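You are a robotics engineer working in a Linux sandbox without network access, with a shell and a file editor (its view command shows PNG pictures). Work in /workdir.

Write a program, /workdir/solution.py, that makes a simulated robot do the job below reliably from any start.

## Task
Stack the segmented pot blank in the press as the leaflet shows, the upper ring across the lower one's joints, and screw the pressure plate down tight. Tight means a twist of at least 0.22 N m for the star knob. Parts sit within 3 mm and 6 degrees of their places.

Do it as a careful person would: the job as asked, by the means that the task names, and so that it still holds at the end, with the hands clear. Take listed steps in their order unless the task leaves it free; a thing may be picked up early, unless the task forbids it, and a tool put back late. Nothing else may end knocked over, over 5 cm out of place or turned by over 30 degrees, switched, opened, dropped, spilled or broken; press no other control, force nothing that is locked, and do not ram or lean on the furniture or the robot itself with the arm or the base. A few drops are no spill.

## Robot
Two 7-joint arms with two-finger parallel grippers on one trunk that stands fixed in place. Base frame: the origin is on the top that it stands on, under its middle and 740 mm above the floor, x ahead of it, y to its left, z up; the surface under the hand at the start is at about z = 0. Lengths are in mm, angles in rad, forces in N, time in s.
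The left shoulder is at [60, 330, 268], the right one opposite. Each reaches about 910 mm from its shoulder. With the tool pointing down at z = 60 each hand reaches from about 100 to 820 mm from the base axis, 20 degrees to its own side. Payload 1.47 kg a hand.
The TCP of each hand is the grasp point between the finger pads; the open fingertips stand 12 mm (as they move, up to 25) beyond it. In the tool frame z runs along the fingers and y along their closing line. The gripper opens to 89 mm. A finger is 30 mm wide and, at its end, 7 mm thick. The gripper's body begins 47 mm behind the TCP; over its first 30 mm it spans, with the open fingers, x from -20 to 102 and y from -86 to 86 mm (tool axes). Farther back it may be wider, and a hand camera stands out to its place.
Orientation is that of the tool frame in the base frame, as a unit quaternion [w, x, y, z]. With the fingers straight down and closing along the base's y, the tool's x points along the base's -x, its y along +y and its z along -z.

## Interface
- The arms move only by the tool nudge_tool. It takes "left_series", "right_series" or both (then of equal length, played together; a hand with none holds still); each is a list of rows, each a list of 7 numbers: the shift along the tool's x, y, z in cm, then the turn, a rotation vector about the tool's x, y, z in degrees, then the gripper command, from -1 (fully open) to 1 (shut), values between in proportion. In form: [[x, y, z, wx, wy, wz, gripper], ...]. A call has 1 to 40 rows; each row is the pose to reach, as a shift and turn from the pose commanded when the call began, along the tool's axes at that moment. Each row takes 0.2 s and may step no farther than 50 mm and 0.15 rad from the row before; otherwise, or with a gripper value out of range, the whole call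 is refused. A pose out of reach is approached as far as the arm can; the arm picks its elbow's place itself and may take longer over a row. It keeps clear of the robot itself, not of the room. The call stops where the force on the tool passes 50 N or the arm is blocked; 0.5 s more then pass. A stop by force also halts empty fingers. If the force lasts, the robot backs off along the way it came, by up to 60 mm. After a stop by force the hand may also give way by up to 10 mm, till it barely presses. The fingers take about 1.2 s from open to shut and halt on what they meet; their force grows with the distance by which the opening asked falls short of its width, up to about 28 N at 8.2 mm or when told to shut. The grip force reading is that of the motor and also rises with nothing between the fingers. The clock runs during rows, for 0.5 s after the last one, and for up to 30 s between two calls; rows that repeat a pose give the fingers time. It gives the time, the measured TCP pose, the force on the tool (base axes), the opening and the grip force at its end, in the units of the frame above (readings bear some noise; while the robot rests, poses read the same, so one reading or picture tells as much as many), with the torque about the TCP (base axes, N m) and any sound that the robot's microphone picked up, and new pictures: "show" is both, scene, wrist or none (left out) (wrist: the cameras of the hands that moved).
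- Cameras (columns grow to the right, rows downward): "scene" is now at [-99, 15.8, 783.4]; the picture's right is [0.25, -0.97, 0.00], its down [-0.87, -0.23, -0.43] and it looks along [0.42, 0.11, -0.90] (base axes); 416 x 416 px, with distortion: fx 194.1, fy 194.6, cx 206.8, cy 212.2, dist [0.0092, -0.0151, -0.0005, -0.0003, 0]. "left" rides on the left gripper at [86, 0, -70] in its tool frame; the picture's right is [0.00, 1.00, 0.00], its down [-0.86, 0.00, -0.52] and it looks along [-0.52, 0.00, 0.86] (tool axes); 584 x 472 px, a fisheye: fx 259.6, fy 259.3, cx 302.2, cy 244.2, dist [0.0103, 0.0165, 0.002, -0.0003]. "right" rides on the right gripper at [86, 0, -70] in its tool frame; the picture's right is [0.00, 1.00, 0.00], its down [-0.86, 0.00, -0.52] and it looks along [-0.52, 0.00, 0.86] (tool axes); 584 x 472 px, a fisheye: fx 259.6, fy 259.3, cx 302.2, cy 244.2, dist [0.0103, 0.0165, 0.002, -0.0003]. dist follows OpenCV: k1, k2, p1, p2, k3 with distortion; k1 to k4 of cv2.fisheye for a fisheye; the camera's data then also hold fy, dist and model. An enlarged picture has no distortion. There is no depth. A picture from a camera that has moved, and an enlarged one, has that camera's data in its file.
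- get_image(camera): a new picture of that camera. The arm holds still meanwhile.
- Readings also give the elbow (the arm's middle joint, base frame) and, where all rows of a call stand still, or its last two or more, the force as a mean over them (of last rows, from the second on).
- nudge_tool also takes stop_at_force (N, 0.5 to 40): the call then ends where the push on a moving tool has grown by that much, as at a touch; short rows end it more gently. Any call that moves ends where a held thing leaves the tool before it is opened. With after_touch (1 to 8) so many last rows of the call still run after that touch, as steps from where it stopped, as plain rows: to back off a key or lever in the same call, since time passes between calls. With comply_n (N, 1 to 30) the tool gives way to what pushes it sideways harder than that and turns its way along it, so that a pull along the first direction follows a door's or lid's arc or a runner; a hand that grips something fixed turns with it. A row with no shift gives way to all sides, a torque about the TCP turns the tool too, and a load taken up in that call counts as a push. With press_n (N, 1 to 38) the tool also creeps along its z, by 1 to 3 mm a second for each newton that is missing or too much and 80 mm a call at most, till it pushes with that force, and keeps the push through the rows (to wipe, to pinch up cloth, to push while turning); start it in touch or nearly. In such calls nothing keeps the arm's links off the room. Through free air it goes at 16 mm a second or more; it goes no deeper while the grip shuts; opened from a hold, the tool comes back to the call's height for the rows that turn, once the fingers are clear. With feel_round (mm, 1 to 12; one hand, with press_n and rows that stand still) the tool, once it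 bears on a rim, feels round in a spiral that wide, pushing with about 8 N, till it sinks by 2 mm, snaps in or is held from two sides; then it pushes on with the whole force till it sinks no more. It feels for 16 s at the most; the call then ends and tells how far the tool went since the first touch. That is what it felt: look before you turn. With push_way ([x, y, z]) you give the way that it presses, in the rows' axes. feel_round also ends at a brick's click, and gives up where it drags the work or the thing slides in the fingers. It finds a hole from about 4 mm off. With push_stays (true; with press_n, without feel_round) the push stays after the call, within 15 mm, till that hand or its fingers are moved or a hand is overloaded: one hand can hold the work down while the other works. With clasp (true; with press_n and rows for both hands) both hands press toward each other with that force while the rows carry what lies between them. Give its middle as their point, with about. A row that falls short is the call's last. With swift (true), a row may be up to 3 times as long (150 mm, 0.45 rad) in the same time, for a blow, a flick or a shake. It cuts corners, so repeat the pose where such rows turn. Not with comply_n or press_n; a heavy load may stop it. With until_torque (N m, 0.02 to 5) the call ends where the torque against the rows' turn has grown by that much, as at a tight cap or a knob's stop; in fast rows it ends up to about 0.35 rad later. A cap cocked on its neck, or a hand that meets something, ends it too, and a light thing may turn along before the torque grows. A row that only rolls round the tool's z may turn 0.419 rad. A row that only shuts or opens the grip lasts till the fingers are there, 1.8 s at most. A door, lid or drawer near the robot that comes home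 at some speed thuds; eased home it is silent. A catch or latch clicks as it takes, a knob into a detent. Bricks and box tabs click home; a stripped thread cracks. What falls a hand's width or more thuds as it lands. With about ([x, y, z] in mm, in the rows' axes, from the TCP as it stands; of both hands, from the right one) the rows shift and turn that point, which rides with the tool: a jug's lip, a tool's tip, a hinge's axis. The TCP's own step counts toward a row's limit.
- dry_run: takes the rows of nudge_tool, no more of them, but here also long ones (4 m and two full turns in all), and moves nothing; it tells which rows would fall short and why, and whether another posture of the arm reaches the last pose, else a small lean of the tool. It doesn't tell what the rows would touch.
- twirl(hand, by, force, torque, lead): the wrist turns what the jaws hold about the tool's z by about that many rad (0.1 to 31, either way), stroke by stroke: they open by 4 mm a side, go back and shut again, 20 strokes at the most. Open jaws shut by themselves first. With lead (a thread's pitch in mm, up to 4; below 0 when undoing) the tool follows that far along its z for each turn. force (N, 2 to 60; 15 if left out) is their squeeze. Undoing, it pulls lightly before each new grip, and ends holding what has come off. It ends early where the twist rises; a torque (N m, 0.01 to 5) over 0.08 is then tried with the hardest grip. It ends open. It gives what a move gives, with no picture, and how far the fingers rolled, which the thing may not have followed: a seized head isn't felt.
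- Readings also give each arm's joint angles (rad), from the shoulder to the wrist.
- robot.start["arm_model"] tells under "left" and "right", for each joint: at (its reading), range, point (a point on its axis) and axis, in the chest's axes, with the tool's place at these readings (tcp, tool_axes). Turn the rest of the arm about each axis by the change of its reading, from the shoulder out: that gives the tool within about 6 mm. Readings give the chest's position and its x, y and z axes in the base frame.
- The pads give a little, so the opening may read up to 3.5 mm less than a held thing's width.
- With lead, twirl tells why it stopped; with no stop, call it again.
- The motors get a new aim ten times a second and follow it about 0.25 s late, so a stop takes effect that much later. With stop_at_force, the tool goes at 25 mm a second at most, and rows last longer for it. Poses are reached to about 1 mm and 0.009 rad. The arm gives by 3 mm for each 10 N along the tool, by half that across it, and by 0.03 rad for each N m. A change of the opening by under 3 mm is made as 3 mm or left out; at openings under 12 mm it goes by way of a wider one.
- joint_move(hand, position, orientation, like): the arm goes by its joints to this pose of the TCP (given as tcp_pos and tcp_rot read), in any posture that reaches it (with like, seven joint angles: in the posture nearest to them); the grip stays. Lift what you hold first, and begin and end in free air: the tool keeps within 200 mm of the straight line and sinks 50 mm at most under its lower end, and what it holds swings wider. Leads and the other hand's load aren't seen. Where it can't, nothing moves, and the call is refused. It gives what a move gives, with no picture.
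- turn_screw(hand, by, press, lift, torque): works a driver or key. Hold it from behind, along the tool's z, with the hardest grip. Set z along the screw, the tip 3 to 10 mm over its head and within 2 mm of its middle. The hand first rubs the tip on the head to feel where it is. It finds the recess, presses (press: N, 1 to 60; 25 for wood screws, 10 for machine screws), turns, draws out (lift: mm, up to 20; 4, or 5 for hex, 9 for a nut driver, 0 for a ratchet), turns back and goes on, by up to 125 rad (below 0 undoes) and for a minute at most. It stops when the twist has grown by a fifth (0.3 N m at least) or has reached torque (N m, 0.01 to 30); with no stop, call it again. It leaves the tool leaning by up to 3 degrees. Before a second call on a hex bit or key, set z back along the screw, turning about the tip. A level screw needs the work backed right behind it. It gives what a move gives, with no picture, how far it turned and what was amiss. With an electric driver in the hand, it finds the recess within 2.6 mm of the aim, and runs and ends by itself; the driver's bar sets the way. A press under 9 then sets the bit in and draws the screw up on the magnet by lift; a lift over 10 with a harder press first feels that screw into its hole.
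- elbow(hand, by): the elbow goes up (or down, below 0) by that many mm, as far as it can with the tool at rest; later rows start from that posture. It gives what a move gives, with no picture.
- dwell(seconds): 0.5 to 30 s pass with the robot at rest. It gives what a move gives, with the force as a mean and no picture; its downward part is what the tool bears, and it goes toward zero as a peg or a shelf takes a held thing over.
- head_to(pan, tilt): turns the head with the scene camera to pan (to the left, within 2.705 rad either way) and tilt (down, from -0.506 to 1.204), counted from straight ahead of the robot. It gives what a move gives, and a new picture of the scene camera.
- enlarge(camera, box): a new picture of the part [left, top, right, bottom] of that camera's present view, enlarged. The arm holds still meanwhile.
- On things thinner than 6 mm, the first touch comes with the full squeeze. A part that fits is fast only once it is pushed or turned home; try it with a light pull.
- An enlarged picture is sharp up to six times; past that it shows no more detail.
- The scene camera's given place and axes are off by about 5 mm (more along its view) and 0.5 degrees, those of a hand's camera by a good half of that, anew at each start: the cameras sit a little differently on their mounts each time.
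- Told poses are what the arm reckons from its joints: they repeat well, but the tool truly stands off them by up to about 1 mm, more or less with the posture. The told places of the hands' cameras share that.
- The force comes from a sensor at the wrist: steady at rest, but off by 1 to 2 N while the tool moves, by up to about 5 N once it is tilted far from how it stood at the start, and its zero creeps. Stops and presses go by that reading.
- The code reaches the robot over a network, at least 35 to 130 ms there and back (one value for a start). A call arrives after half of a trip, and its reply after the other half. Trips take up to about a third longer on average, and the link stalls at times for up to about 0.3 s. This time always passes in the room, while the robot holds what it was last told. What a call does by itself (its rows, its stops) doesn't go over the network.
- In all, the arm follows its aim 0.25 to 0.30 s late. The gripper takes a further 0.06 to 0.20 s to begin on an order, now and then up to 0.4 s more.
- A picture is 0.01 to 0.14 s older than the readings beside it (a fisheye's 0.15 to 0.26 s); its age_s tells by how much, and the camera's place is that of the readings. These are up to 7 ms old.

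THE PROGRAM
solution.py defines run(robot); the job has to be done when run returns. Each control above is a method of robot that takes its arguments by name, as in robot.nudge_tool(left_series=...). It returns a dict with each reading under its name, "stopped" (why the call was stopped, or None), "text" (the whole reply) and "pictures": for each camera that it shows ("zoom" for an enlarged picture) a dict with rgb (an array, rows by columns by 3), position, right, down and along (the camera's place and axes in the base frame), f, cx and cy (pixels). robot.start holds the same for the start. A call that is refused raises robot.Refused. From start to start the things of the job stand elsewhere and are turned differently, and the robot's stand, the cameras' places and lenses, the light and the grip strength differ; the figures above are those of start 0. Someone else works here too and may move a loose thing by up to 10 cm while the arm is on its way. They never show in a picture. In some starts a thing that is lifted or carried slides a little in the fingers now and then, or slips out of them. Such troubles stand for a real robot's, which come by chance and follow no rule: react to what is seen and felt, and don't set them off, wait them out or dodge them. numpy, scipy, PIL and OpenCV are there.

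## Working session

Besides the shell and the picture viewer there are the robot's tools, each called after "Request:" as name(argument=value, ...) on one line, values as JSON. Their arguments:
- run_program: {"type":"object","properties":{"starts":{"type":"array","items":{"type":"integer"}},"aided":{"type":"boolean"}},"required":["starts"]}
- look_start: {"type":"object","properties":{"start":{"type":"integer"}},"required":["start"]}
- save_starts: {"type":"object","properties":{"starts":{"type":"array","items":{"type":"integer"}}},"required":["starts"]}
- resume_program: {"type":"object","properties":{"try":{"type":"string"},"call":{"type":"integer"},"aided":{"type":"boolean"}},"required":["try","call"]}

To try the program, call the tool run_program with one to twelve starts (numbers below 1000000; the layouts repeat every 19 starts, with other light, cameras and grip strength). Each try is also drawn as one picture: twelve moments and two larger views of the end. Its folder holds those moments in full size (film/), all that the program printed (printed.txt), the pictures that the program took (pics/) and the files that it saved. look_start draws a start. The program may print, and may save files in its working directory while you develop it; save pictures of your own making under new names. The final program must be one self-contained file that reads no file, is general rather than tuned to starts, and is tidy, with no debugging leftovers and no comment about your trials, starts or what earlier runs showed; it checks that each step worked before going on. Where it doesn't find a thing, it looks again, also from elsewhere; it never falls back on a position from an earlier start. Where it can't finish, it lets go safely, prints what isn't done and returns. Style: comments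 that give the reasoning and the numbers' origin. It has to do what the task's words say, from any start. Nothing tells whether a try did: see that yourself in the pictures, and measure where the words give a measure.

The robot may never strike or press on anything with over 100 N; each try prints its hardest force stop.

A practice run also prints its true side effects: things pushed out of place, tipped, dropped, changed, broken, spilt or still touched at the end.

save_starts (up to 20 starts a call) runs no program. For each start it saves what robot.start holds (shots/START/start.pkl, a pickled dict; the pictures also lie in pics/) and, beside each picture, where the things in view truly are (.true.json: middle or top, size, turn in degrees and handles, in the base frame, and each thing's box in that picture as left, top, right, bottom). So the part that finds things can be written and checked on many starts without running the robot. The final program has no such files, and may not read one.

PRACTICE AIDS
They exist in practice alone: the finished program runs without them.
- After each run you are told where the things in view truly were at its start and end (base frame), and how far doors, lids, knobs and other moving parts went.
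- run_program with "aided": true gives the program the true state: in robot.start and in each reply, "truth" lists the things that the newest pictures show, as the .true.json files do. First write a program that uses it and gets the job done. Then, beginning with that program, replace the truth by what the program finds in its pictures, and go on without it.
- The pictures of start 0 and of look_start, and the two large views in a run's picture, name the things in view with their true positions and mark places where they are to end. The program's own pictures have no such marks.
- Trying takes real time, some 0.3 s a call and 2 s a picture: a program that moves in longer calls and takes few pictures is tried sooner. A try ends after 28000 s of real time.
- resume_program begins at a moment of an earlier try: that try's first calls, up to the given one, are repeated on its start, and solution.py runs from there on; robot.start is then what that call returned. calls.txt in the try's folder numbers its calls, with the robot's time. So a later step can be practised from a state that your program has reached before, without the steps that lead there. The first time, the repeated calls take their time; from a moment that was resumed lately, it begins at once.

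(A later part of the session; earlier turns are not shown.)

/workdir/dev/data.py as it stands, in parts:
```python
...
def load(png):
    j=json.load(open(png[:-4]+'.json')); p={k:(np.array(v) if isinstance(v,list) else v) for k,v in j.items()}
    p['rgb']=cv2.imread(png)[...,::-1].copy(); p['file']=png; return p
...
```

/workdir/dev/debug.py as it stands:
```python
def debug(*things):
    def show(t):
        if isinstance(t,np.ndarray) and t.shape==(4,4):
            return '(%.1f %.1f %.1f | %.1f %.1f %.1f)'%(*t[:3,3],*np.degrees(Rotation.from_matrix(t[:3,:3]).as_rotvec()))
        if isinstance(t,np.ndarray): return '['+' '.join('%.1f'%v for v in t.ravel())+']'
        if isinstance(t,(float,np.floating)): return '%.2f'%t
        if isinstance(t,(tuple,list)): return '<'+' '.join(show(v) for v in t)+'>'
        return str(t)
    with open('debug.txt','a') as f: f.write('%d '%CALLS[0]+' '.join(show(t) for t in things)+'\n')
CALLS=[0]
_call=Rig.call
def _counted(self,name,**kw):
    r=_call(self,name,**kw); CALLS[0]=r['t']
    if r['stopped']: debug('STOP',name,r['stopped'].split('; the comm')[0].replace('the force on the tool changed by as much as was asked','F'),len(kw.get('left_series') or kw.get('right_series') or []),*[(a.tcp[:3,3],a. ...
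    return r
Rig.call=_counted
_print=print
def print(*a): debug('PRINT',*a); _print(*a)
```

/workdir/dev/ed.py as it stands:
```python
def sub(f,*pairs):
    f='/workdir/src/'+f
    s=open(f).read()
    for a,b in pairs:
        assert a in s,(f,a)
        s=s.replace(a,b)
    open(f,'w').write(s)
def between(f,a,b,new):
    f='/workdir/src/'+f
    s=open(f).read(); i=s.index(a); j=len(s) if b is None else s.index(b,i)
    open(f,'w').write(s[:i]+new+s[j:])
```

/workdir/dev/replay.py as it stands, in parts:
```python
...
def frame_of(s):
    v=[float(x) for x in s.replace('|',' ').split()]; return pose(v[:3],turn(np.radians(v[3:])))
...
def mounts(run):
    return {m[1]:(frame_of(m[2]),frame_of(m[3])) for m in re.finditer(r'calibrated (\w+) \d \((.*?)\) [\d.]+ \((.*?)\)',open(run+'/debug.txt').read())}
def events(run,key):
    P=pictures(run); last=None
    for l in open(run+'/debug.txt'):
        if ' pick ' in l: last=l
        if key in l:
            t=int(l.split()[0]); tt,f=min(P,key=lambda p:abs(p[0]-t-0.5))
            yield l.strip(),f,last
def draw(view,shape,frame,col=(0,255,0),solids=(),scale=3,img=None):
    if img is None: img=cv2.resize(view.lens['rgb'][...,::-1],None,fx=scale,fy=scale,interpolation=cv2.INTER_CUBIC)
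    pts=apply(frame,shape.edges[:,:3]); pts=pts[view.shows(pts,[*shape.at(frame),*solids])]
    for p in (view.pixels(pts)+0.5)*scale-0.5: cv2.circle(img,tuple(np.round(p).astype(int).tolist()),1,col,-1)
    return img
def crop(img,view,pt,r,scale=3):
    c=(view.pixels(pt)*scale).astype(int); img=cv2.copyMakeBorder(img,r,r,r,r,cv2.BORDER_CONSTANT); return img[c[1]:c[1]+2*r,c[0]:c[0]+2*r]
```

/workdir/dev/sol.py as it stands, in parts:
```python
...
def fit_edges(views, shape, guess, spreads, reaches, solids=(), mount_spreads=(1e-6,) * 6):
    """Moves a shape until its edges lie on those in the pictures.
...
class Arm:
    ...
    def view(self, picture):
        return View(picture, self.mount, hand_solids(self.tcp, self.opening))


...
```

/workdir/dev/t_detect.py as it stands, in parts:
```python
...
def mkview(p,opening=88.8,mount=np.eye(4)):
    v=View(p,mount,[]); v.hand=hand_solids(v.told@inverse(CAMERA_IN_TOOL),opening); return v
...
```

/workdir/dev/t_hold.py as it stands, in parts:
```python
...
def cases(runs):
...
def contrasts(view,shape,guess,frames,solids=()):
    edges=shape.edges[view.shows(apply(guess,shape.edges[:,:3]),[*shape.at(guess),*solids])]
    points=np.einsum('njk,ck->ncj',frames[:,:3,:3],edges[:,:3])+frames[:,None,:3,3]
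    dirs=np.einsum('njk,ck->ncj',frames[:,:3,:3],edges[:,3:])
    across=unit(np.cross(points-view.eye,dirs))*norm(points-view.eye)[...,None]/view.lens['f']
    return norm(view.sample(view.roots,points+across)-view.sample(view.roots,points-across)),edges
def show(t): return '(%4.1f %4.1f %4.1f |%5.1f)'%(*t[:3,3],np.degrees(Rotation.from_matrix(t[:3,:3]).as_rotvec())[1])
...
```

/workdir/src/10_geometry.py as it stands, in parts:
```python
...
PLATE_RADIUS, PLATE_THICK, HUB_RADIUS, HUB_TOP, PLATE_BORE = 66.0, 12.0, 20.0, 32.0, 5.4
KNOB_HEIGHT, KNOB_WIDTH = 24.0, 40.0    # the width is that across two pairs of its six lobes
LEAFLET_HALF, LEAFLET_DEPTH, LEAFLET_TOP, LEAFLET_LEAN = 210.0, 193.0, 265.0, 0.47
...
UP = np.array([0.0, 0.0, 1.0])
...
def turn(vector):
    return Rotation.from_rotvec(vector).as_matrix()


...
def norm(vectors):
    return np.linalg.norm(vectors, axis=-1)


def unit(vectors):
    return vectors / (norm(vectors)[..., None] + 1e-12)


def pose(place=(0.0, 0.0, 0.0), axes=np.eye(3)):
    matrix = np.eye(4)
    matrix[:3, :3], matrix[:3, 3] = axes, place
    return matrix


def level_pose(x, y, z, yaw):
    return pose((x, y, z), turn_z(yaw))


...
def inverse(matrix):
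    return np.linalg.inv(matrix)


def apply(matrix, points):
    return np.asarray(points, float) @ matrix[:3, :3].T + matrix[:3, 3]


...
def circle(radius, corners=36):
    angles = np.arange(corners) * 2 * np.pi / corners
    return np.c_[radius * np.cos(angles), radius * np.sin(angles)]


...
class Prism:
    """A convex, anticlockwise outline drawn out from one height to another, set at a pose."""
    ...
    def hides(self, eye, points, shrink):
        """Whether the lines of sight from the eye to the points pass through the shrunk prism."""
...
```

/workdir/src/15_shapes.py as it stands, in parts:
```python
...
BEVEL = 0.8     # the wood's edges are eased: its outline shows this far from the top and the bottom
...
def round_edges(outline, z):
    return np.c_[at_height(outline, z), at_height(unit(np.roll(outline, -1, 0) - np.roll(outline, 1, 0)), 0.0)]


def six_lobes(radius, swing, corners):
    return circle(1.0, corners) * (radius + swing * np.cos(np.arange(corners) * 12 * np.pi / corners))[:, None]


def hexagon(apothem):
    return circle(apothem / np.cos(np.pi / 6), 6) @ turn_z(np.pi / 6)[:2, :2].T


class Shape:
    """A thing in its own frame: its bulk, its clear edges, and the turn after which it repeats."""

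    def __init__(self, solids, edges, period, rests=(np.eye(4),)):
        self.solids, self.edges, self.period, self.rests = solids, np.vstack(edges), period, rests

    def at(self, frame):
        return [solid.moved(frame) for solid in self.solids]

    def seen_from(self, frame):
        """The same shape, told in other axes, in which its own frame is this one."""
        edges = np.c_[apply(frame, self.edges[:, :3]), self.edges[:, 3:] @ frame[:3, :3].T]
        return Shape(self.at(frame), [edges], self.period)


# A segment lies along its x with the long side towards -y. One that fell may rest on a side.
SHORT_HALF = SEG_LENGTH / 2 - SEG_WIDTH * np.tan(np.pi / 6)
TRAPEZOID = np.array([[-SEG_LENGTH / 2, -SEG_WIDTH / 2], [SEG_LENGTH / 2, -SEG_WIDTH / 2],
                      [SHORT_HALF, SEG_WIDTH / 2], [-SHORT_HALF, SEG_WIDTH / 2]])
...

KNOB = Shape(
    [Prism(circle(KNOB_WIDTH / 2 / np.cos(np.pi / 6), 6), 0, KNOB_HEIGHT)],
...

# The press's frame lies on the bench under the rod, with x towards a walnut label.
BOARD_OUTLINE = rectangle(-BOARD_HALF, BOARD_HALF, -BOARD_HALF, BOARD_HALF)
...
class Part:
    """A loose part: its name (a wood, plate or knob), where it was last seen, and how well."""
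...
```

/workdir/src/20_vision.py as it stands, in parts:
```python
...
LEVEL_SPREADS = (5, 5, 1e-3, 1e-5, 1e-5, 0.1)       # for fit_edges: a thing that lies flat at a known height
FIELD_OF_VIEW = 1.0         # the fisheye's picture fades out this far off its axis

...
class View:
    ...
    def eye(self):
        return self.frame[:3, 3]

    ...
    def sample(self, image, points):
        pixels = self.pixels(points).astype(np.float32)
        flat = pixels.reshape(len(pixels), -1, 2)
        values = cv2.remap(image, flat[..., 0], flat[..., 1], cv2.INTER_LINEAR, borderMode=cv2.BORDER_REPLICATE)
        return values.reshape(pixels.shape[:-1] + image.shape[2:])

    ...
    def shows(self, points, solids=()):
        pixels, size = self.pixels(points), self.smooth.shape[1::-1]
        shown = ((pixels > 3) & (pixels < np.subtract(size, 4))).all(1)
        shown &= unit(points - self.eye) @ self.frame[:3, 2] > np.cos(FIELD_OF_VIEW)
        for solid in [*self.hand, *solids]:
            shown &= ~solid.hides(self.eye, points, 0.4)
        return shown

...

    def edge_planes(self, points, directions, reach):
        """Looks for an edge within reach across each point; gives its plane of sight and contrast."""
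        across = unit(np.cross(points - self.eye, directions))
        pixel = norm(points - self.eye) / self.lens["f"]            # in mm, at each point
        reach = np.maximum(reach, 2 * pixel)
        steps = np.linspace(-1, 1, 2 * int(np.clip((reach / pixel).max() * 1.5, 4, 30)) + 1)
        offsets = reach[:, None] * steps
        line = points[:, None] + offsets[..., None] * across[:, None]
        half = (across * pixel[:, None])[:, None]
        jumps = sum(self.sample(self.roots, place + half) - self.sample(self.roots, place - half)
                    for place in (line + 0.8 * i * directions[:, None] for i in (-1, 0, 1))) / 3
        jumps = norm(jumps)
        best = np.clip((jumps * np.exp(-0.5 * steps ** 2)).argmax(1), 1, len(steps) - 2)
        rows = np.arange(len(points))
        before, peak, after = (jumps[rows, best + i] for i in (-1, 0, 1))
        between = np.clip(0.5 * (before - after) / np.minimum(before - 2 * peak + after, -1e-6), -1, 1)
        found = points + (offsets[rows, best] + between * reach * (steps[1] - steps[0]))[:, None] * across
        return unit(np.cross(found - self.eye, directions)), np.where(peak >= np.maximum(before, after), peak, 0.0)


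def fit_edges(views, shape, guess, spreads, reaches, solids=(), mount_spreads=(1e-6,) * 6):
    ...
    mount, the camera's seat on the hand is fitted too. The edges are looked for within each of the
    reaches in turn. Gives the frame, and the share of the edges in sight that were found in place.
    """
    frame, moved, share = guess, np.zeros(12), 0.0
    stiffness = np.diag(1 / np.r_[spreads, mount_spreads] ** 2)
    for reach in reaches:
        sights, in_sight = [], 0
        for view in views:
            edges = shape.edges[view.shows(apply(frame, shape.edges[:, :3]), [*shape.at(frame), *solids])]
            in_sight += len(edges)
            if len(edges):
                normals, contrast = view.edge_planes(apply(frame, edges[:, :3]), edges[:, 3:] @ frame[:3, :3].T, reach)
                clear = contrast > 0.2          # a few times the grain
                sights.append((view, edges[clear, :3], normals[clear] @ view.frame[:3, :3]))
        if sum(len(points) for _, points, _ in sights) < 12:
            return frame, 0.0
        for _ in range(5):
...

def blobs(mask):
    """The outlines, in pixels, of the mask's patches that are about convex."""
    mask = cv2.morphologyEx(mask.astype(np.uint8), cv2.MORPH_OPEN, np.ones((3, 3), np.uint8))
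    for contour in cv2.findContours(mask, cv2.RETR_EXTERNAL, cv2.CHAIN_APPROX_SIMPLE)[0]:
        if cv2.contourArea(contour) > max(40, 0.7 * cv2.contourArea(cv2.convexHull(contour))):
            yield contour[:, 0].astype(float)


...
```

```bash
cd /workdir; cat > dev/t_hold2.py <<'EOF'
from t_hold import *
out=[]
for run,l,v,part,grip,tcp in cases(sorted(glob.glob('runs/013*'))):
    g=tcp@inverse(grip.frame); R=[]
    for d in (0,2,4,6,8):
        h=g@pose(-d*UP)
        f,s=fit_edges([v],part.shape,h,(0.8,0.5,1.0,0.01,0.015,0.01),(2,1.5))
        c=np.sqrt(contrasts(v,part.shape,f,f[None])[0]).mean()
        e=inverse(g)@f; R.append('%4.1f %4.1f (%.2f %.2f)'%(e[0,3],e[2,3],s,c))
    print(run[-1:],l.split()[0],part.name[:3],'U' if 'upper' in l else 'L',' | '.join(R))
    if (run[-1],l.split()[0]) in [('1','153'),('1','189'),('4','154'),('4','400'),('4','439'),('6','180')]:
        out.append(crop(draw(v,part.shape,g),v,g[:3,3]+11*UP,220))
cv2.imwrite('/tmp/m.png',np.vstack([np.hstack(out[:3]),np.hstack(out[3:])]))
EOF
python dev/t_hold2.py | awk 'NR<=32 || NR%3==0'
```

```text
1 88 wal L  0.2  0.1 (0.89 1.40) |  0.7 -1.0 (0.84 1.39) |  0.0 -4.0 (0.00 0.70) | -0.2 -5.9 (0.00 0.64) | -0.1 -8.0 (0.37 0.68)
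1 121 wal L -0.1 -0.0 (0.86 1.41) | -0.6 -1.0 (0.81 1.39) | -0.1 -3.7 (0.41 0.77) | -0.2 -5.5 (0.42 0.76) | -0.0 -7.7 (0.35 0.76)
1 153 map L -0.0  0.0 (0.00 0.78) | -0.1 -2.3 (0.76 1.42) |  0.3 -3.3 (0.65 1.38) |  0.1 -5.9 (0.29 0.73) | -0.2 -8.1 (0.42 0.82)
1 189 map L -0.1  0.3 (0.58 1.13) | -0.5 -1.1 (0.68 1.10) | -0.1 -3.8 (0.34 0.69) |  0.1 -6.1 (0.37 0.71) | -0.1 -7.8 (0.29 0.62)
1 224 pad L  0.3  0.2 (0.76 1.26) |  0.7 -0.9 (0.76 1.23) |  0.1 -3.6 (0.32 0.75) | -0.5 -6.6 (0.34 0.66) | -0.1 -7.9 (0.29 0.63)
1 273 pad L -0.0 -0.1 (0.81 1.21) |  0.4 -1.0 (0.78 1.22) | -0.1 -3.9 (0.37 0.70) | -0.0 -5.7 (0.00 0.60) | -0.2 -7.9 (0.00 0.55)
1 304 wal U  0.6  0.5 (0.84 1.29) |  1.1 -0.9 (0.78 1.27) | -0.0 -4.0 (0.00 0.61) | -0.2 -6.0 (0.26 0.64) | -0.3 -7.9 (0.00 0.56)
1 347 wal U  0.3 -0.2 (0.84 1.54) | -0.3 -1.8 (0.82 1.54) | -0.8 -3.3 (0.86 1.55) | -0.0 -6.0 (0.00 0.65) | -0.0 -8.0 (0.00 0.60)
1 383 map U  0.1 -0.1 (0.97 1.62) | -0.4 -1.5 (0.97 1.59) | -1.0 -3.0 (0.86 1.51) |  0.0 -6.0 (0.00 0.63) |  0.0 -7.8 (0.00 0.65)
1 421 map U -0.0 -0.0 (0.74 1.48) | -0.5 -1.4 (0.84 1.43) | -1.1 -3.0 (0.73 1.36) |  0.0 -5.9 (0.37 0.65) |  0.1 -7.9 (0.38 0.58)
1 456 pad U  0.4  0.4 (0.78 1.32) |  0.9 -1.0 (0.89 1.32) | -0.2 -4.0 (0.36 0.74) | -0.1 -5.9 (0.58 0.66) |  0.1 -7.6 (0.57 0.67)
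1 510 pad U -0.0  0.0 (0.92 1.35) |  0.5 -1.4 (0.89 1.35) |  0.0 -4.0 (0.00 0.66) | -0.3 -6.0 (0.42 0.65) |  0.1 -7.8 (0.33 0.60)
1 584 pad U  0.2 -0.2 (0.85 1.30) | -0.4 -1.6 (0.92 1.27) | -0.9 -3.1 (0.83 1.25) |  0.0 -6.0 (0.00 0.67) |  0.0 -7.8 (0.00 0.66)
1 616 pla L -0.5 -0.1 (0.82 1.53) | -0.5 -0.4 (0.72 1.51) | -0.4 -4.0 (0.27 0.78) | -0.2 -6.0 (0.32 0.72) | -0.3 -8.3 (0.30 0.71)
4 91 wal L -0.1 -0.2 (0.82 1.16) | -0.7 -1.2 (0.84 1.16) | -0.1 -3.8 (0.38 0.75) | -0.0 -5.8 (0.32 0.76) |  0.0 -7.8 (0.50 0.80)
4 126 wal L  0.3  0.5 (0.81 1.21) |  0.0 -2.0 (0.00 0.68) |  0.0 -3.8 (0.37 0.66) | -0.3 -6.4 (0.32 0.58) | -0.0 -7.9 (0.29 0.61)
4 154 map L -0.2  0.5 (0.50 1.09) | -0.3 -1.4 (0.57 1.07) | -0.2 -3.7 (0.32 0.82) |  0.1 -6.0 (0.00 0.68) | -0.0 -8.0 (0.00 0.65)
4 193 map L  0.3  0.5 (0.67 1.15) |  0.0 -1.7 (0.00 0.72) | -0.3 -4.2 (0.39 0.67) | -0.2 -6.2 (0.32 0.59) | -0.3 -8.2 (0.32 0.60)
4 228 pad L -0.1 -0.1 (0.58 1.11) | -0.5 -1.2 (0.62 1.12) | -0.1 -4.0 (0.34 0.76) |  0.2 -6.1 (0.58 0.84) |  0.1 -7.9 (0.34 0.76)
4 273 pad L -0.2  0.4 (0.68 1.50) | -0.8 -0.7 (0.59 1.49) | -0.0 -3.7 (0.34 0.82) |  0.0 -5.9 (0.24 0.77) |  0.3 -7.9 (0.00 0.67)
4 326 wal U -0.1  0.0 (0.95 1.18) |  0.4 -1.5 (0.84 1.14) |  1.0 -3.0 (0.92 1.10) |  0.3 -5.4 (0.43 0.58) |  0.1 -7.6 (0.22 0.57)
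4 363 wal U  0.4  0.4 (0.78 1.38) |  1.0 -1.1 (0.72 1.42) | -0.0 -4.0 (0.00 0.82) | -0.0 -6.0 (0.00 0.76) | -0.1 -7.9 (0.27 0.69)
4 400 map U  0.0  0.0 (0.63 1.16) | -0.3 -1.7 (0.52 1.12) | -0.5 -3.8 (0.52 1.02) | -0.8 -5.9 (0.50 1.01) | -0.3 -7.9 (0.21 0.83)
4 439 map U  0.2  0.2 (0.63 1.20) |  0.7 -1.3 (0.65 1.12) | -0.1 -3.9 (0.34 0.76) |  0.1 -5.8 (0.27 0.70) | -0.4 -8.2 (0.22 0.54)
4 540 map U -0.4  0.4 (0.84 1.43) | -0.9 -1.1 (0.82 1.37) |  0.0 -4.0 (0.00 0.72) | -0.1 -5.8 (0.32 0.65) |  0.2 -8.1 (0.20 0.58)
4 577 pad U  0.6 -0.6 (0.84 1.18) |  0.0 -2.1 (0.89 1.20) | -0.5 -3.7 (0.75 1.18) | -1.1 -5.1 (0.92 1.19) |  0.0 -7.7 (0.00 0.64)
4 611 pad U  0.4  0.4 (0.63 1.29) |  0.2 -1.6 (0.74 1.49) |  0.7 -3.2 (0.75 1.47) |  0.0 -6.0 (0.00 0.61) | -0.2 -7.9 (0.38 0.65)
4 648 pad U -0.0  0.1 (0.74 1.45) |  0.4 -1.5 (0.78 1.49) |  0.9 -3.1 (0.69 1.45) | -0.0 -6.0 (0.00 0.61) | -0.1 -7.8 (0.39 0.68)
4 686 pad U  0.2  0.2 (0.71 1.36) |  0.2 -1.6 (0.79 1.50) |  0.8 -3.3 (0.75 1.48) |  0.0 -6.0 (0.00 0.64) | -0.2 -7.9 (0.35 0.69)
4 723 pad U -0.0  0.1 (0.68 1.43) |  0.5 -1.5 (0.73 1.43) |  1.0 -3.0 (0.78 1.41) | -0.3 -6.0 (0.50 0.71) | -0.1 -7.8 (0.43 0.67)
4 762 pad U  0.2  0.3 (0.74 1.44) |  0.7 -1.3 (0.72 1.44) |  0.0 -4.0 (0.00 0.65) | -0.2 -6.0 (0.47 0.69) |  0.1 -7.7 (0.24 0.66)
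4 799 pad U  0.1  0.2 (0.63 1.30) |  0.5 -1.4 (0.68 1.38) |  1.1 -3.0 (0.75 1.35) | -0.2 -5.9 (0.32 0.68) | -0.0 -7.8 (0.30 0.61)
4 832 pla L  0.2 -0.4 (0.74 1.41) |  0.3 -0.7 (0.68 1.42) |  0.4 -3.2 (0.29 0.85) |  0.1 -5.7 (0.32 0.76) |  0.6 -7.8 (0.30 0.72)
6 148 map L -0.1  0.0 (0.86 1.58) |  0.4 -0.9 (0.89 1.56) | -0.0 -3.9 (0.18 0.78) | -0.2 -6.2 (0.34 0.71) |  0.3 -7.5 (0.32 0.66)
6 240 pad L  0.4 -0.7 (0.77 1.28) | -0.2 -1.8 (0.73 1.31) | -0.7 -2.8 (0.72 1.32) |  0.1 -5.9 (0.41 0.79) | -0.1 -7.6 (0.42 0.74)
6 384 map U  0.7  0.6 (0.84 1.10) | -0.3 -2.2 (0.34 0.67) | -0.0 -4.0 (0.32 0.62) | -0.1 -5.9 (0.32 0.58) | -0.0 -7.9 (0.34 0.53)
6 489 map U  0.4  0.3 (0.74 1.15) |  1.0 -1.1 (0.78 1.10) | -0.0 -4.0 (0.32 0.66) | -0.3 -6.2 (0.37 0.64) | -0.1 -7.8 (0.53 0.62)
6 597 map U  0.2  0.2 (0.71 1.15) |  0.8 -1.3 (0.67 1.07) | -0.0 -4.0 (0.29 0.67) | -0.2 -6.0 (0.42 0.60) | -0.1 -7.9 (0.42 0.61)
```

View /tmp/m.png

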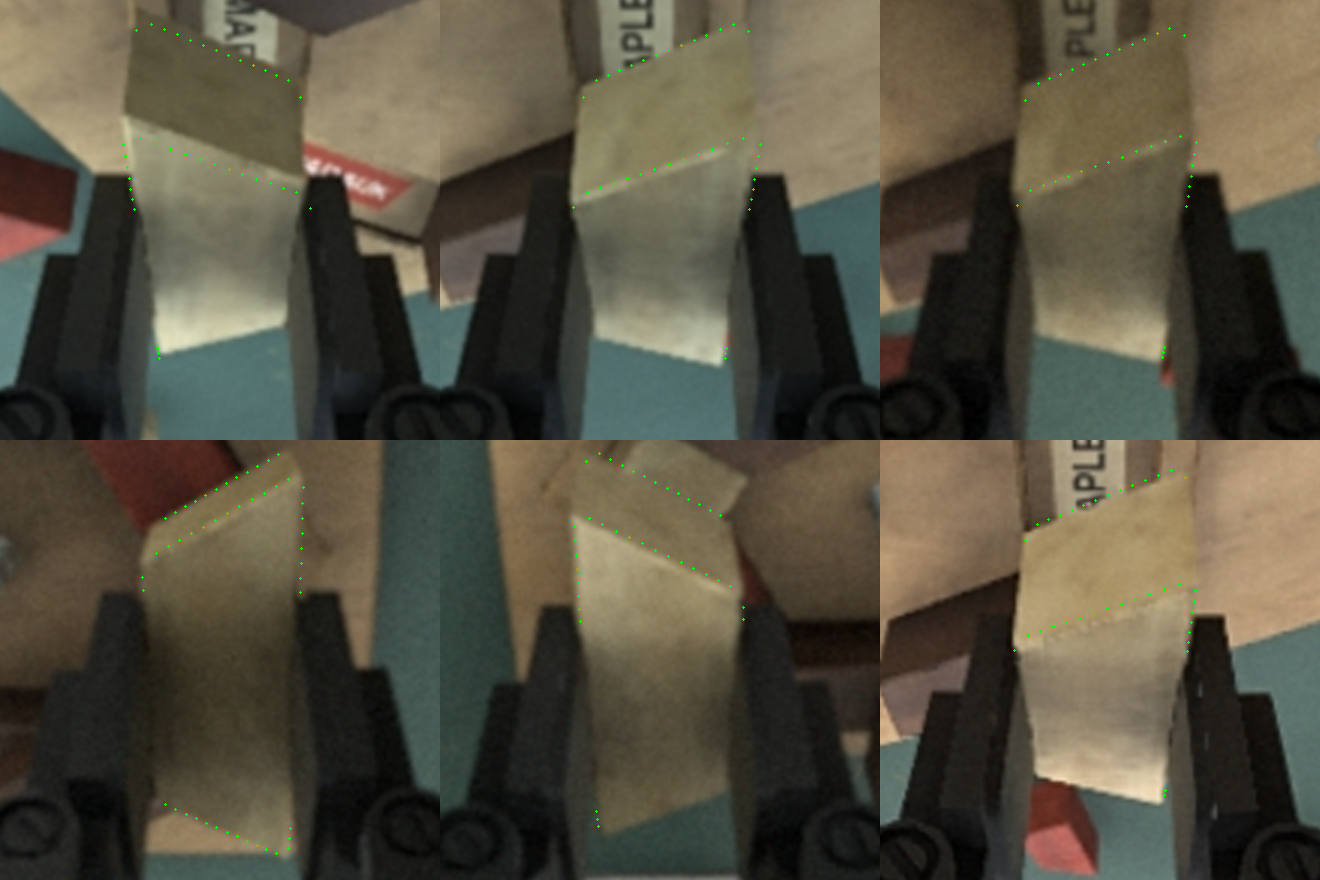

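```bash
cd /workdir; python - <<'EOF'
import sys; sys.path.insert(0,'dev')
from ed import *
sub('10_geometry.py',("KNOB_HEIGHT, KNOB_WIDTH = 24.0, 40.0    # the width is that across two pairs of its six lobes","KNOB_HEIGHT, KNOB_WIDTH = 24.0, 44.0"))
between('15_shapes.py','def hexagon','class Shape','')
between('15_shapes.py','\n    def seen_from','\n\n# A segment lies','')
between('15_shapes.py','KNOB = Shape(',"# The press's frame",'''# The knob's top has a chamfer of 2 mm; its dark bore is its clearest mark.
KNOB = Shape(
    [Prism(circle(23, 6), 0, KNOB_HEIGHT - 2), Prism(circle(21, 6), KNOB_HEIGHT - 2, KNOB_HEIGHT)],
    [round_edges(six_lobes(21.9, 1.15, 48), KNOB_HEIGHT - 2), round_edges(six_lobes(5.8, 0.3, 24), KNOB_HEIGHT)],
    np.pi / 3)

''')
sub('20_vision.py',("solid.hides(self.eye, points, 0.4)","solid.hides(self.eye, points, BEVEL + 0.1)"),
("""    def edge_planes(self""",'''    def edges_in_sight(self, shape, frame, solids):
        return shape.edges[self.shows(apply(frame, shape.edges[:, :3]), [*shape.at(frame), *solids])]

    def contrasts(self, edges, frames):
        """For each of many frames of a shape, the step in colour across each of these edges."""
        turned = np.swapaxes(frames[:, :3, :3], 1, 2)
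        points = edges[:, :3] @ turned + frames[:, None, :3, 3]
        sights = points - self.eye
        half = unit(np.cross(sights, edges[:, 3:] @ turned)) * norm(sights)[..., None] / self.lens["f"]
        return norm(self.sample(self.roots, points + half) - self.sample(self.roots, points - half))

    def edge_planes(self'''),
("edges = shape.edges[view.shows(apply(frame, shape.edges[:, :3]), [*shape.at(frame), *solids])]","edges = view.edges_in_sight(shape, frame, solids)"),
("def blobs(mask):",'''def locate(views, shape, guess, spreads, solids=()):
    """Finds a shape within three spreads of a guess; gives its frame and how clearly it shows.

    Among other wood an edge is easily taken for its neighbour, so whole frames are compared, 1.2 mm
    apart at a segment's end. The clarity is how many times more contrast the best one's edges have
    than the usual one's: about 2 for a thing that is there, and below CLEAR for chance.
    """
    counts = (3 * np.array(spreads) / SEARCH_STEPS).astype(int)
    moves = np.array(list(product(*(range(-count, count + 1) for count in counts)))) * SEARCH_STEPS
    frames = np.tile(np.eye(4), (len(moves), 1, 1))
    frames[:, :3, :3], frames[:, :3, 3] = turn(moves[:, 3:]), moves[:, :3]
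    frames = guess @ frames
    sights = [(view, view.edges_in_sight(shape, guess, solids)) for view in views]
    if sum(len(edges) for _, edges in sights) < 12:
        return guess, 0.0
    scores = np.sqrt(np.hstack([view.contrasts(edges, frames) for view, edges in sights if len(edges)])).mean(1)
    scores /= np.median(scores)
    best = np.argmax(scores - 0.03 * ((moves / spreads) ** 2).sum(1))
    return fit_edges(views, shape, frames[best], np.minimum(spreads, SEARCH_STEPS), (2, 1.5), solids)[0], scores[best]


def blobs(mask):'''),
("FIELD_OF_VIEW = 1.0 ","SEARCH_STEPS = np.array([1.2, 1.2, 1.2, 0.035, 0.035, 0.035])\nCLEAR = 1.4\nFIELD_OF_VIEW = 1.0 "))
EOF
dev/build.sh dev/debug.py
cat > dev/t_locate.py <<'EOF'
from t_hold import *
rng=np.random.default_rng(0)
H=[]
for run,l,v,part,grip,tcp in cases(sorted(glob.glob('runs/013*'))):
    g=tcp@inverse(grip.frame); sp=(1.3,0.5,3,0.01,0.02,0.01)
    f,c=locate([v],part.shape,g,sp); e=inverse(g)@f
    R=[]
    for d in (2,4,6):
        f2,c2=locate([v],part.shape,g@pose(d*UP),sp); R.append(norm((inverse(f)@f2)[:3,3]))
    bad=[locate([v],part.shape,g@pose((x,0,0),turn([0,p,0])),sp)[1] for x,p in((10,0),(-10,0),(0,.3),(0,-.3))]
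    H.append('%s %s %s %s %.2f | %.1f %.1f %.1f | bad %.2f'%(run[-1],l.split()[0],part.name[:3],show(e),c,*R,max(bad)))
n=(len(H)+1)//2
for a,b in zip(H[:n],H[n:]+['']): print(a,'   ',b)
T=[];t0=time.time()
for run in sorted(glob.glob('runs/013*')):
    M=mounts(run)
    for l,f,_ in events(run,' pick '):
        w=l.split(); fr=frame_of(re.findall(r'\((.*?)\)',l)[-1]); v=mkview(load(f),float(l.split('>')[1].split()[0]),M[w[3]][1]); part=Part(w[2],fr)
        if not part.flat: continue
        sp=(4,4,1e-3,1e-5,1e-5,1e-5 if w[2]=='plate' else 0.07)
        g=fr@level_pose(*rng.uniform(-7,7,2),0,rng.uniform(-.12,.12)); f,c=locate([v],part.shape,g,sp)
        c2=locate([v],part.shape,fr@level_pose(0,rng.choice([-1,1])*(24 if w[2]!='knob' else 30),0,0.5),sp)[1]
        T.append((norm((inverse(fr)@f)[:3,3]),c,c2))
        if T[-1][0]>1 or c<1.6 or c2>1.35: print(run[-1],w[0],w[2],np.round(T[-1],2))
T=np.array(T); print(len(T),np.percentile(T,[0,10,50,90,100],axis=0).T,(time.time()-t0)/len(T)/2)
EOF
python dev/t_locate.py
```

```text
1 88 wal ( 0.3 -0.1 -0.0 | -0.2) 2.08 | 1.2 0.1 0.0 | bad 1.87     4 577 pad (-0.1  0.1 -1.9 |  0.5) 1.88 | 1.6 0.2 1.7 | bad 1.47
1 121 wal (-0.2 -0.0  0.1 |  0.3) 2.06 | 1.0 0.2 0.0 | bad 1.69     4 611 pad (-1.2 -0.1  0.8 |  0.4) 1.99 | 0.2 1.4 0.0 | bad 1.65
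1 153 map (-1.0 -0.2 -1.5 | -0.4) 2.25 | 0.1 1.0 0.0 | bad 2.21     4 648 pad (-0.1 -0.0  0.0 |  0.2) 2.05 | 0.2 1.2 0.0 | bad 1.48
1 189 map ( 0.3  0.3  1.1 | -0.7) 1.88 | 0.2 1.6 0.0 | bad 1.90     4 686 pad (-0.0 -0.0 -0.7 | -0.2) 1.99 | 1.4 0.3 0.0 | bad 1.66
1 224 pad ( 0.5 -0.0  0.2 | -0.3) 1.62 | 0.2 0.2 1.2 | bad 1.45     4 723 pad (-0.1 -0.1  0.1 |  0.2) 2.04 | 0.2 0.2 0.0 | bad 1.52
1 273 pad (-0.1 -0.1 -0.0 | -0.2) 1.89 | 1.1 0.9 0.0 | bad 1.69     4 762 pad (-0.1 -0.1  0.9 |  0.3) 1.94 | 0.2 0.3 1.7 | bad 1.59
1 304 wal ( 1.2 -0.2 -0.1 | -0.1) 1.89 | 0.1 1.4 1.1 | bad 1.45     4 799 pad (-0.0 -0.0  0.3 |  0.5) 2.15 | 0.1 0.3 0.0 | bad 1.53
1 347 wal ( 1.0  0.1  0.9 |  0.2) 2.13 | 0.1 0.4 0.0 | bad 1.55     4 832 pla ( 0.3 -0.7 -0.4 | -0.0) 1.90 | 0.1 0.1 0.0 | bad 1.25
1 383 map ( 0.2  0.2  0.6 |  0.4) 2.20 | 1.2 1.1 1.0 | bad 1.51     6 87 wal (-0.3 -0.1  0.3 | -0.4) 1.92 | 0.9 1.9 0.0 | bad 1.43
1 421 map ( 0.9  0.2  1.3 | -0.0) 2.28 | 0.3 0.2 0.0 | bad 1.79     6 117 wal ( 0.1 -0.0  1.1 |  0.3) 1.86 | 0.1 0.9 0.0 | bad 1.38
1 456 pad ( 0.1 -0.3  1.0 |  0.2) 1.96 | 0.2 0.2 0.0 | bad 1.60     6 148 map (-1.2 -0.0  1.1 | -0.3) 2.29 | 0.2 0.8 0.0 | bad 1.83
1 510 pad (-0.1 -0.1  0.3 | -0.2) 1.96 | 1.4 0.2 0.0 | bad 1.51     6 180 map ( 0.4  0.1  1.4 | -0.2) 2.13 | 1.0 0.8 0.0 | bad 1.84
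1 584 pad ( 0.9  0.1  0.7 | -0.0) 1.87 | 1.2 1.4 0.0 | bad 1.53     6 211 pad ( 0.1 -0.0  0.4 |  0.6) 1.97 | 0.9 0.1 1.0 | bad 1.46
1 616 pla (-0.5 -0.5 -0.0 |  0.2) 2.07 | 0.0 0.0 0.0 | bad 1.27     6 240 pad (-0.1 -0.1 -2.7 | -1.6) 1.99 | 0.1 0.9 0.0 | bad 1.74
4 91 wal (-1.3  0.1 -1.1 |  0.4) 1.77 | 1.1 0.9 1.2 | bad 1.67     6 285 wal (-0.3 -0.3  1.9 |  0.2) 1.98 | 1.4 1.7 0.0 | bad 1.78
4 126 wal ( 1.1 -0.3  0.1 | -0.3) 1.78 | 1.1 2.3 1.3 | bad 1.48     6 351 wal (-1.1 -0.1  0.2 |  0.5) 2.14 | 0.3 1.3 1.1 | bad 1.77
4 154 map (-0.2  0.1  0.5 | -0.7) 1.70 | 1.5 1.2 1.8 | bad 1.68     6 384 map ( 0.1 -0.2  1.8 |  0.1) 1.92 | 0.2 0.4 0.0 | bad 1.57
4 193 map (-0.2 -0.3  1.2 | -0.4) 1.98 | 1.2 1.0 0.0 | bad 1.86     6 419 map (-0.1 -0.2  1.1 | -0.2) 2.03 | 0.3 0.1 0.0 | bad 1.60
4 228 pad (-0.1  0.0  0.1 |  0.5) 1.67 | 0.2 0.2 0.0 | bad 1.41     6 455 map (-0.0 -0.1  0.5 | -0.3) 1.99 | 0.3 0.2 1.1 | bad 1.59
4 273 pad (-0.8  0.0  0.2 |  0.4) 2.10 | 1.0 1.0 1.4 | bad 1.64     6 489 map ( 0.2 -0.1  0.9 |  0.0) 2.05 | 0.1 0.2 0.0 | bad 1.66
4 326 wal (-0.1  0.0  0.0 | -0.0) 2.05 | 0.2 0.2 0.0 | bad 1.36     6 524 map ( 0.6 -0.2  1.2 | -0.0) 1.90 | 0.4 0.2 0.7 | bad 1.61
4 363 wal ( 1.2  0.0 -0.7 | -0.1) 1.87 | 1.4 0.1 1.6 | bad 1.55     6 561 map ( 0.2 -0.2  1.1 | -0.1) 2.06 | 0.2 0.2 0.0 | bad 1.59
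4 400 map ( 0.1  0.2  0.1 | -0.0) 1.51 | 3.2 2.5 3.6 | bad 1.74     6 597 map (-0.2 -0.1  0.8 | -0.0) 1.97 | 0.2 0.5 0.0 | bad 1.58
4 439 map ( 0.0 -0.0  0.8 |  0.1) 1.76 | 0.1 0.4 0.0 | bad 1.40     6 632 map (-0.1 -0.2  0.9 | -0.1) 2.04 | 0.3 0.5 0.0 | bad 1.59
4 540 map (-0.1  0.1  1.3 |  0.0) 2.01 | 0.2 0.2 0.0 | bad 1.43     
1 666 knob [12.48  2.06  1.49]
1 721 knob [0.31 3.36 1.6 ]
4 520 maple [0.2  3.59 1.38]
4 670 padauk [0.07 3.04 1.42]
4 783 padauk [0.24 3.01 1.41]
4 869 knob [0.92 2.77 1.41]
4 930 knob [0.48 2.56 1.4 ]
4 994 knob [0.62 2.9  1.4 ]
6 442 maple [0.22 3.2  1.35]
6 478 maple [0.14 3.55 1.39]
6 510 maple [0.15 3.81 1.36]
6 547 maple [0.16 3.92 1.39]
66 [[ 0.05  0.1   0.19  0.56 12.48]
 [ 2.06  2.35  2.87  3.59  3.94]
 [ 1.05  1.09  1.2   1.39  1.6 ]] 0.17970027526219687
```

```bash
cd /workdir; sed -i 's/sp=(1.3,0.5,3,0.01,0.02,0.01)/sp=(0.39,0.39,3,0.01,0.01,0.01)/' dev/t_locate.py; python dev/t_locate.py | head -22
```

```text
1 88 wal ( 0.1 -0.0  0.1 | -0.1) 2.08 | 0.0 0.0 0.0 | bad 1.35     4 577 pad ( 0.0  0.1 -1.8 |  0.3) 1.79 | 0.1 0.1 0.0 | bad 1.40
1 121 wal (-0.0 -0.0  0.2 |  0.2) 1.90 | 0.0 0.0 0.0 | bad 1.52     4 611 pad (-0.1  0.0 -0.5 | -0.2) 2.13 | 0.2 0.1 0.0 | bad 1.23
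1 153 map (-0.0 -0.1 -2.1 | -0.4) 1.91 | 0.1 0.0 0.0 | bad 1.50     4 648 pad (-0.0 -0.0 -0.1 |  0.1) 2.38 | 0.1 0.0 0.0 | bad 1.27
1 189 map ( 0.1  0.3  0.8 | -0.1) 1.74 | 0.1 0.1 0.0 | bad 1.56     4 686 pad (-0.0  0.0 -0.7 | -0.1) 2.21 | 0.2 0.2 0.0 | bad 1.28
1 224 pad ( 0.1 -0.0  0.4 | -0.1) 1.62 | 0.1 0.1 0.0 | bad 1.43     4 723 pad (-0.0 -0.1  0.0 |  0.1) 2.34 | 0.1 0.1 0.0 | bad 1.31
1 273 pad (-0.0 -0.1 -0.1 | -0.1) 1.97 | 0.0 0.0 0.0 | bad 1.70     4 762 pad (-0.0 -0.1  0.8 |  0.0) 2.12 | 0.1 0.1 0.0 | bad 1.28
1 304 wal ( 0.1 -0.2  0.9 |  0.2) 1.96 | 0.1 0.1 0.0 | bad 1.28     4 799 pad ( 0.0 -0.0  0.3 |  0.1) 2.34 | 0.1 0.1 0.0 | bad 1.37
1 347 wal ( 0.1  0.2 -0.3 |  0.4) 2.07 | 0.1 0.0 0.0 | bad 1.52     4 832 pla ( 0.2 -0.5 -0.2 | -0.0) 1.74 | 0.0 0.1 0.0 | bad 1.12
1 383 map ( 0.1  0.2  0.4 |  0.3) 2.34 | 0.0 0.1 0.0 | bad 1.39     6 87 wal (-0.1  0.0  0.2 | -0.3) 1.97 | 0.1 0.1 0.0 | bad 1.20
1 421 map ( 0.0  0.2  0.5 |  0.2) 2.16 | 0.1 0.1 0.0 | bad 1.40     6 117 wal ( 0.0 -0.0  1.0 |  0.2) 1.82 | 0.0 0.1 0.0 | bad 1.37
1 456 pad ( 0.1 -0.1  1.1 |  0.1) 2.01 | 0.1 0.2 0.0 | bad 1.55     6 148 map (-0.1 -0.0  0.4 | -0.5) 2.21 | 0.1 0.1 0.0 | bad 1.65
1 510 pad (-0.0 -0.1  0.2 | -0.1) 1.99 | 0.1 0.1 0.0 | bad 1.37     6 180 map ( 0.1  0.1  1.2 | -0.0) 2.08 | 0.0 0.1 0.0 | bad 1.62
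1 584 pad (-0.0  0.2 -0.4 |  0.2) 1.82 | 0.1 0.1 0.2 | bad 1.29     6 211 pad ( 0.1  0.0  0.3 |  0.4) 1.89 | 0.0 0.0 0.0 | bad 1.33
1 616 pla (-0.4 -0.4  0.1 |  0.1) 1.99 | 0.0 0.1 0.0 | bad 1.09     6 240 pad ( 0.0  0.1 -1.5 | -0.0) 1.65 | 0.1 0.2 0.0 | bad 1.83
4 91 wal (-0.0  0.1 -0.3 |  0.0) 1.56 | 0.0 0.1 0.0 | bad 1.40     6 285 wal (-0.1 -0.2  2.1 |  0.0) 2.03 | 0.1 0.1 0.0 | bad 1.53
4 126 wal ( 0.0 -0.2  0.8 |  0.0) 1.75 | 0.1 0.1 0.0 | bad 1.25     6 351 wal (-0.1 -0.1  1.2 | -0.0) 2.00 | 0.1 0.1 0.0 | bad 1.53
4 154 map (-0.0  0.1  0.4 | -0.2) 1.61 | 0.3 0.2 0.0 | bad 1.50     6 384 map ( 0.1 -0.2  1.9 |  0.1) 2.00 | 0.1 0.1 0.0 | bad 1.38
4 193 map (-0.0 -0.1  1.1 | -0.2) 1.91 | 0.0 0.1 0.0 | bad 1.56     6 419 map (-0.0 -0.2  1.0 | -0.1) 2.02 | 0.1 0.1 0.0 | bad 1.43
4 228 pad ( 0.0  0.0  0.2 |  0.2) 1.50 | 0.1 0.1 0.0 | bad 1.35     6 455 map (-0.0 -0.0  0.4 | -0.1) 1.99 | 0.1 0.1 0.0 | bad 1.43
4 273 pad ( 0.0 -0.0  0.8 | -0.0) 1.95 | 0.1 0.1 0.0 | bad 1.36     6 489 map ( 0.0 -0.1  1.0 |  0.0) 2.02 | 0.1 0.1 0.0 | bad 1.42
4 326 wal (-0.0  0.0 -0.0 | -0.0) 2.06 | 0.1 0.1 0.0 | bad 1.33     6 524 map ( 0.1 -0.2  1.6 |  0.1) 1.92 | 0.2 0.1 0.2 | bad 1.42
4 363 wal ( 0.1 -0.1  0.6 |  0.2) 1.69 | 0.0 0.1 0.0 | bad 1.35     6 561 map ( 0.1 -0.1  1.3 |  0.0) 2.09 | 0.0 0.1 0.0 | bad 1.45
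```

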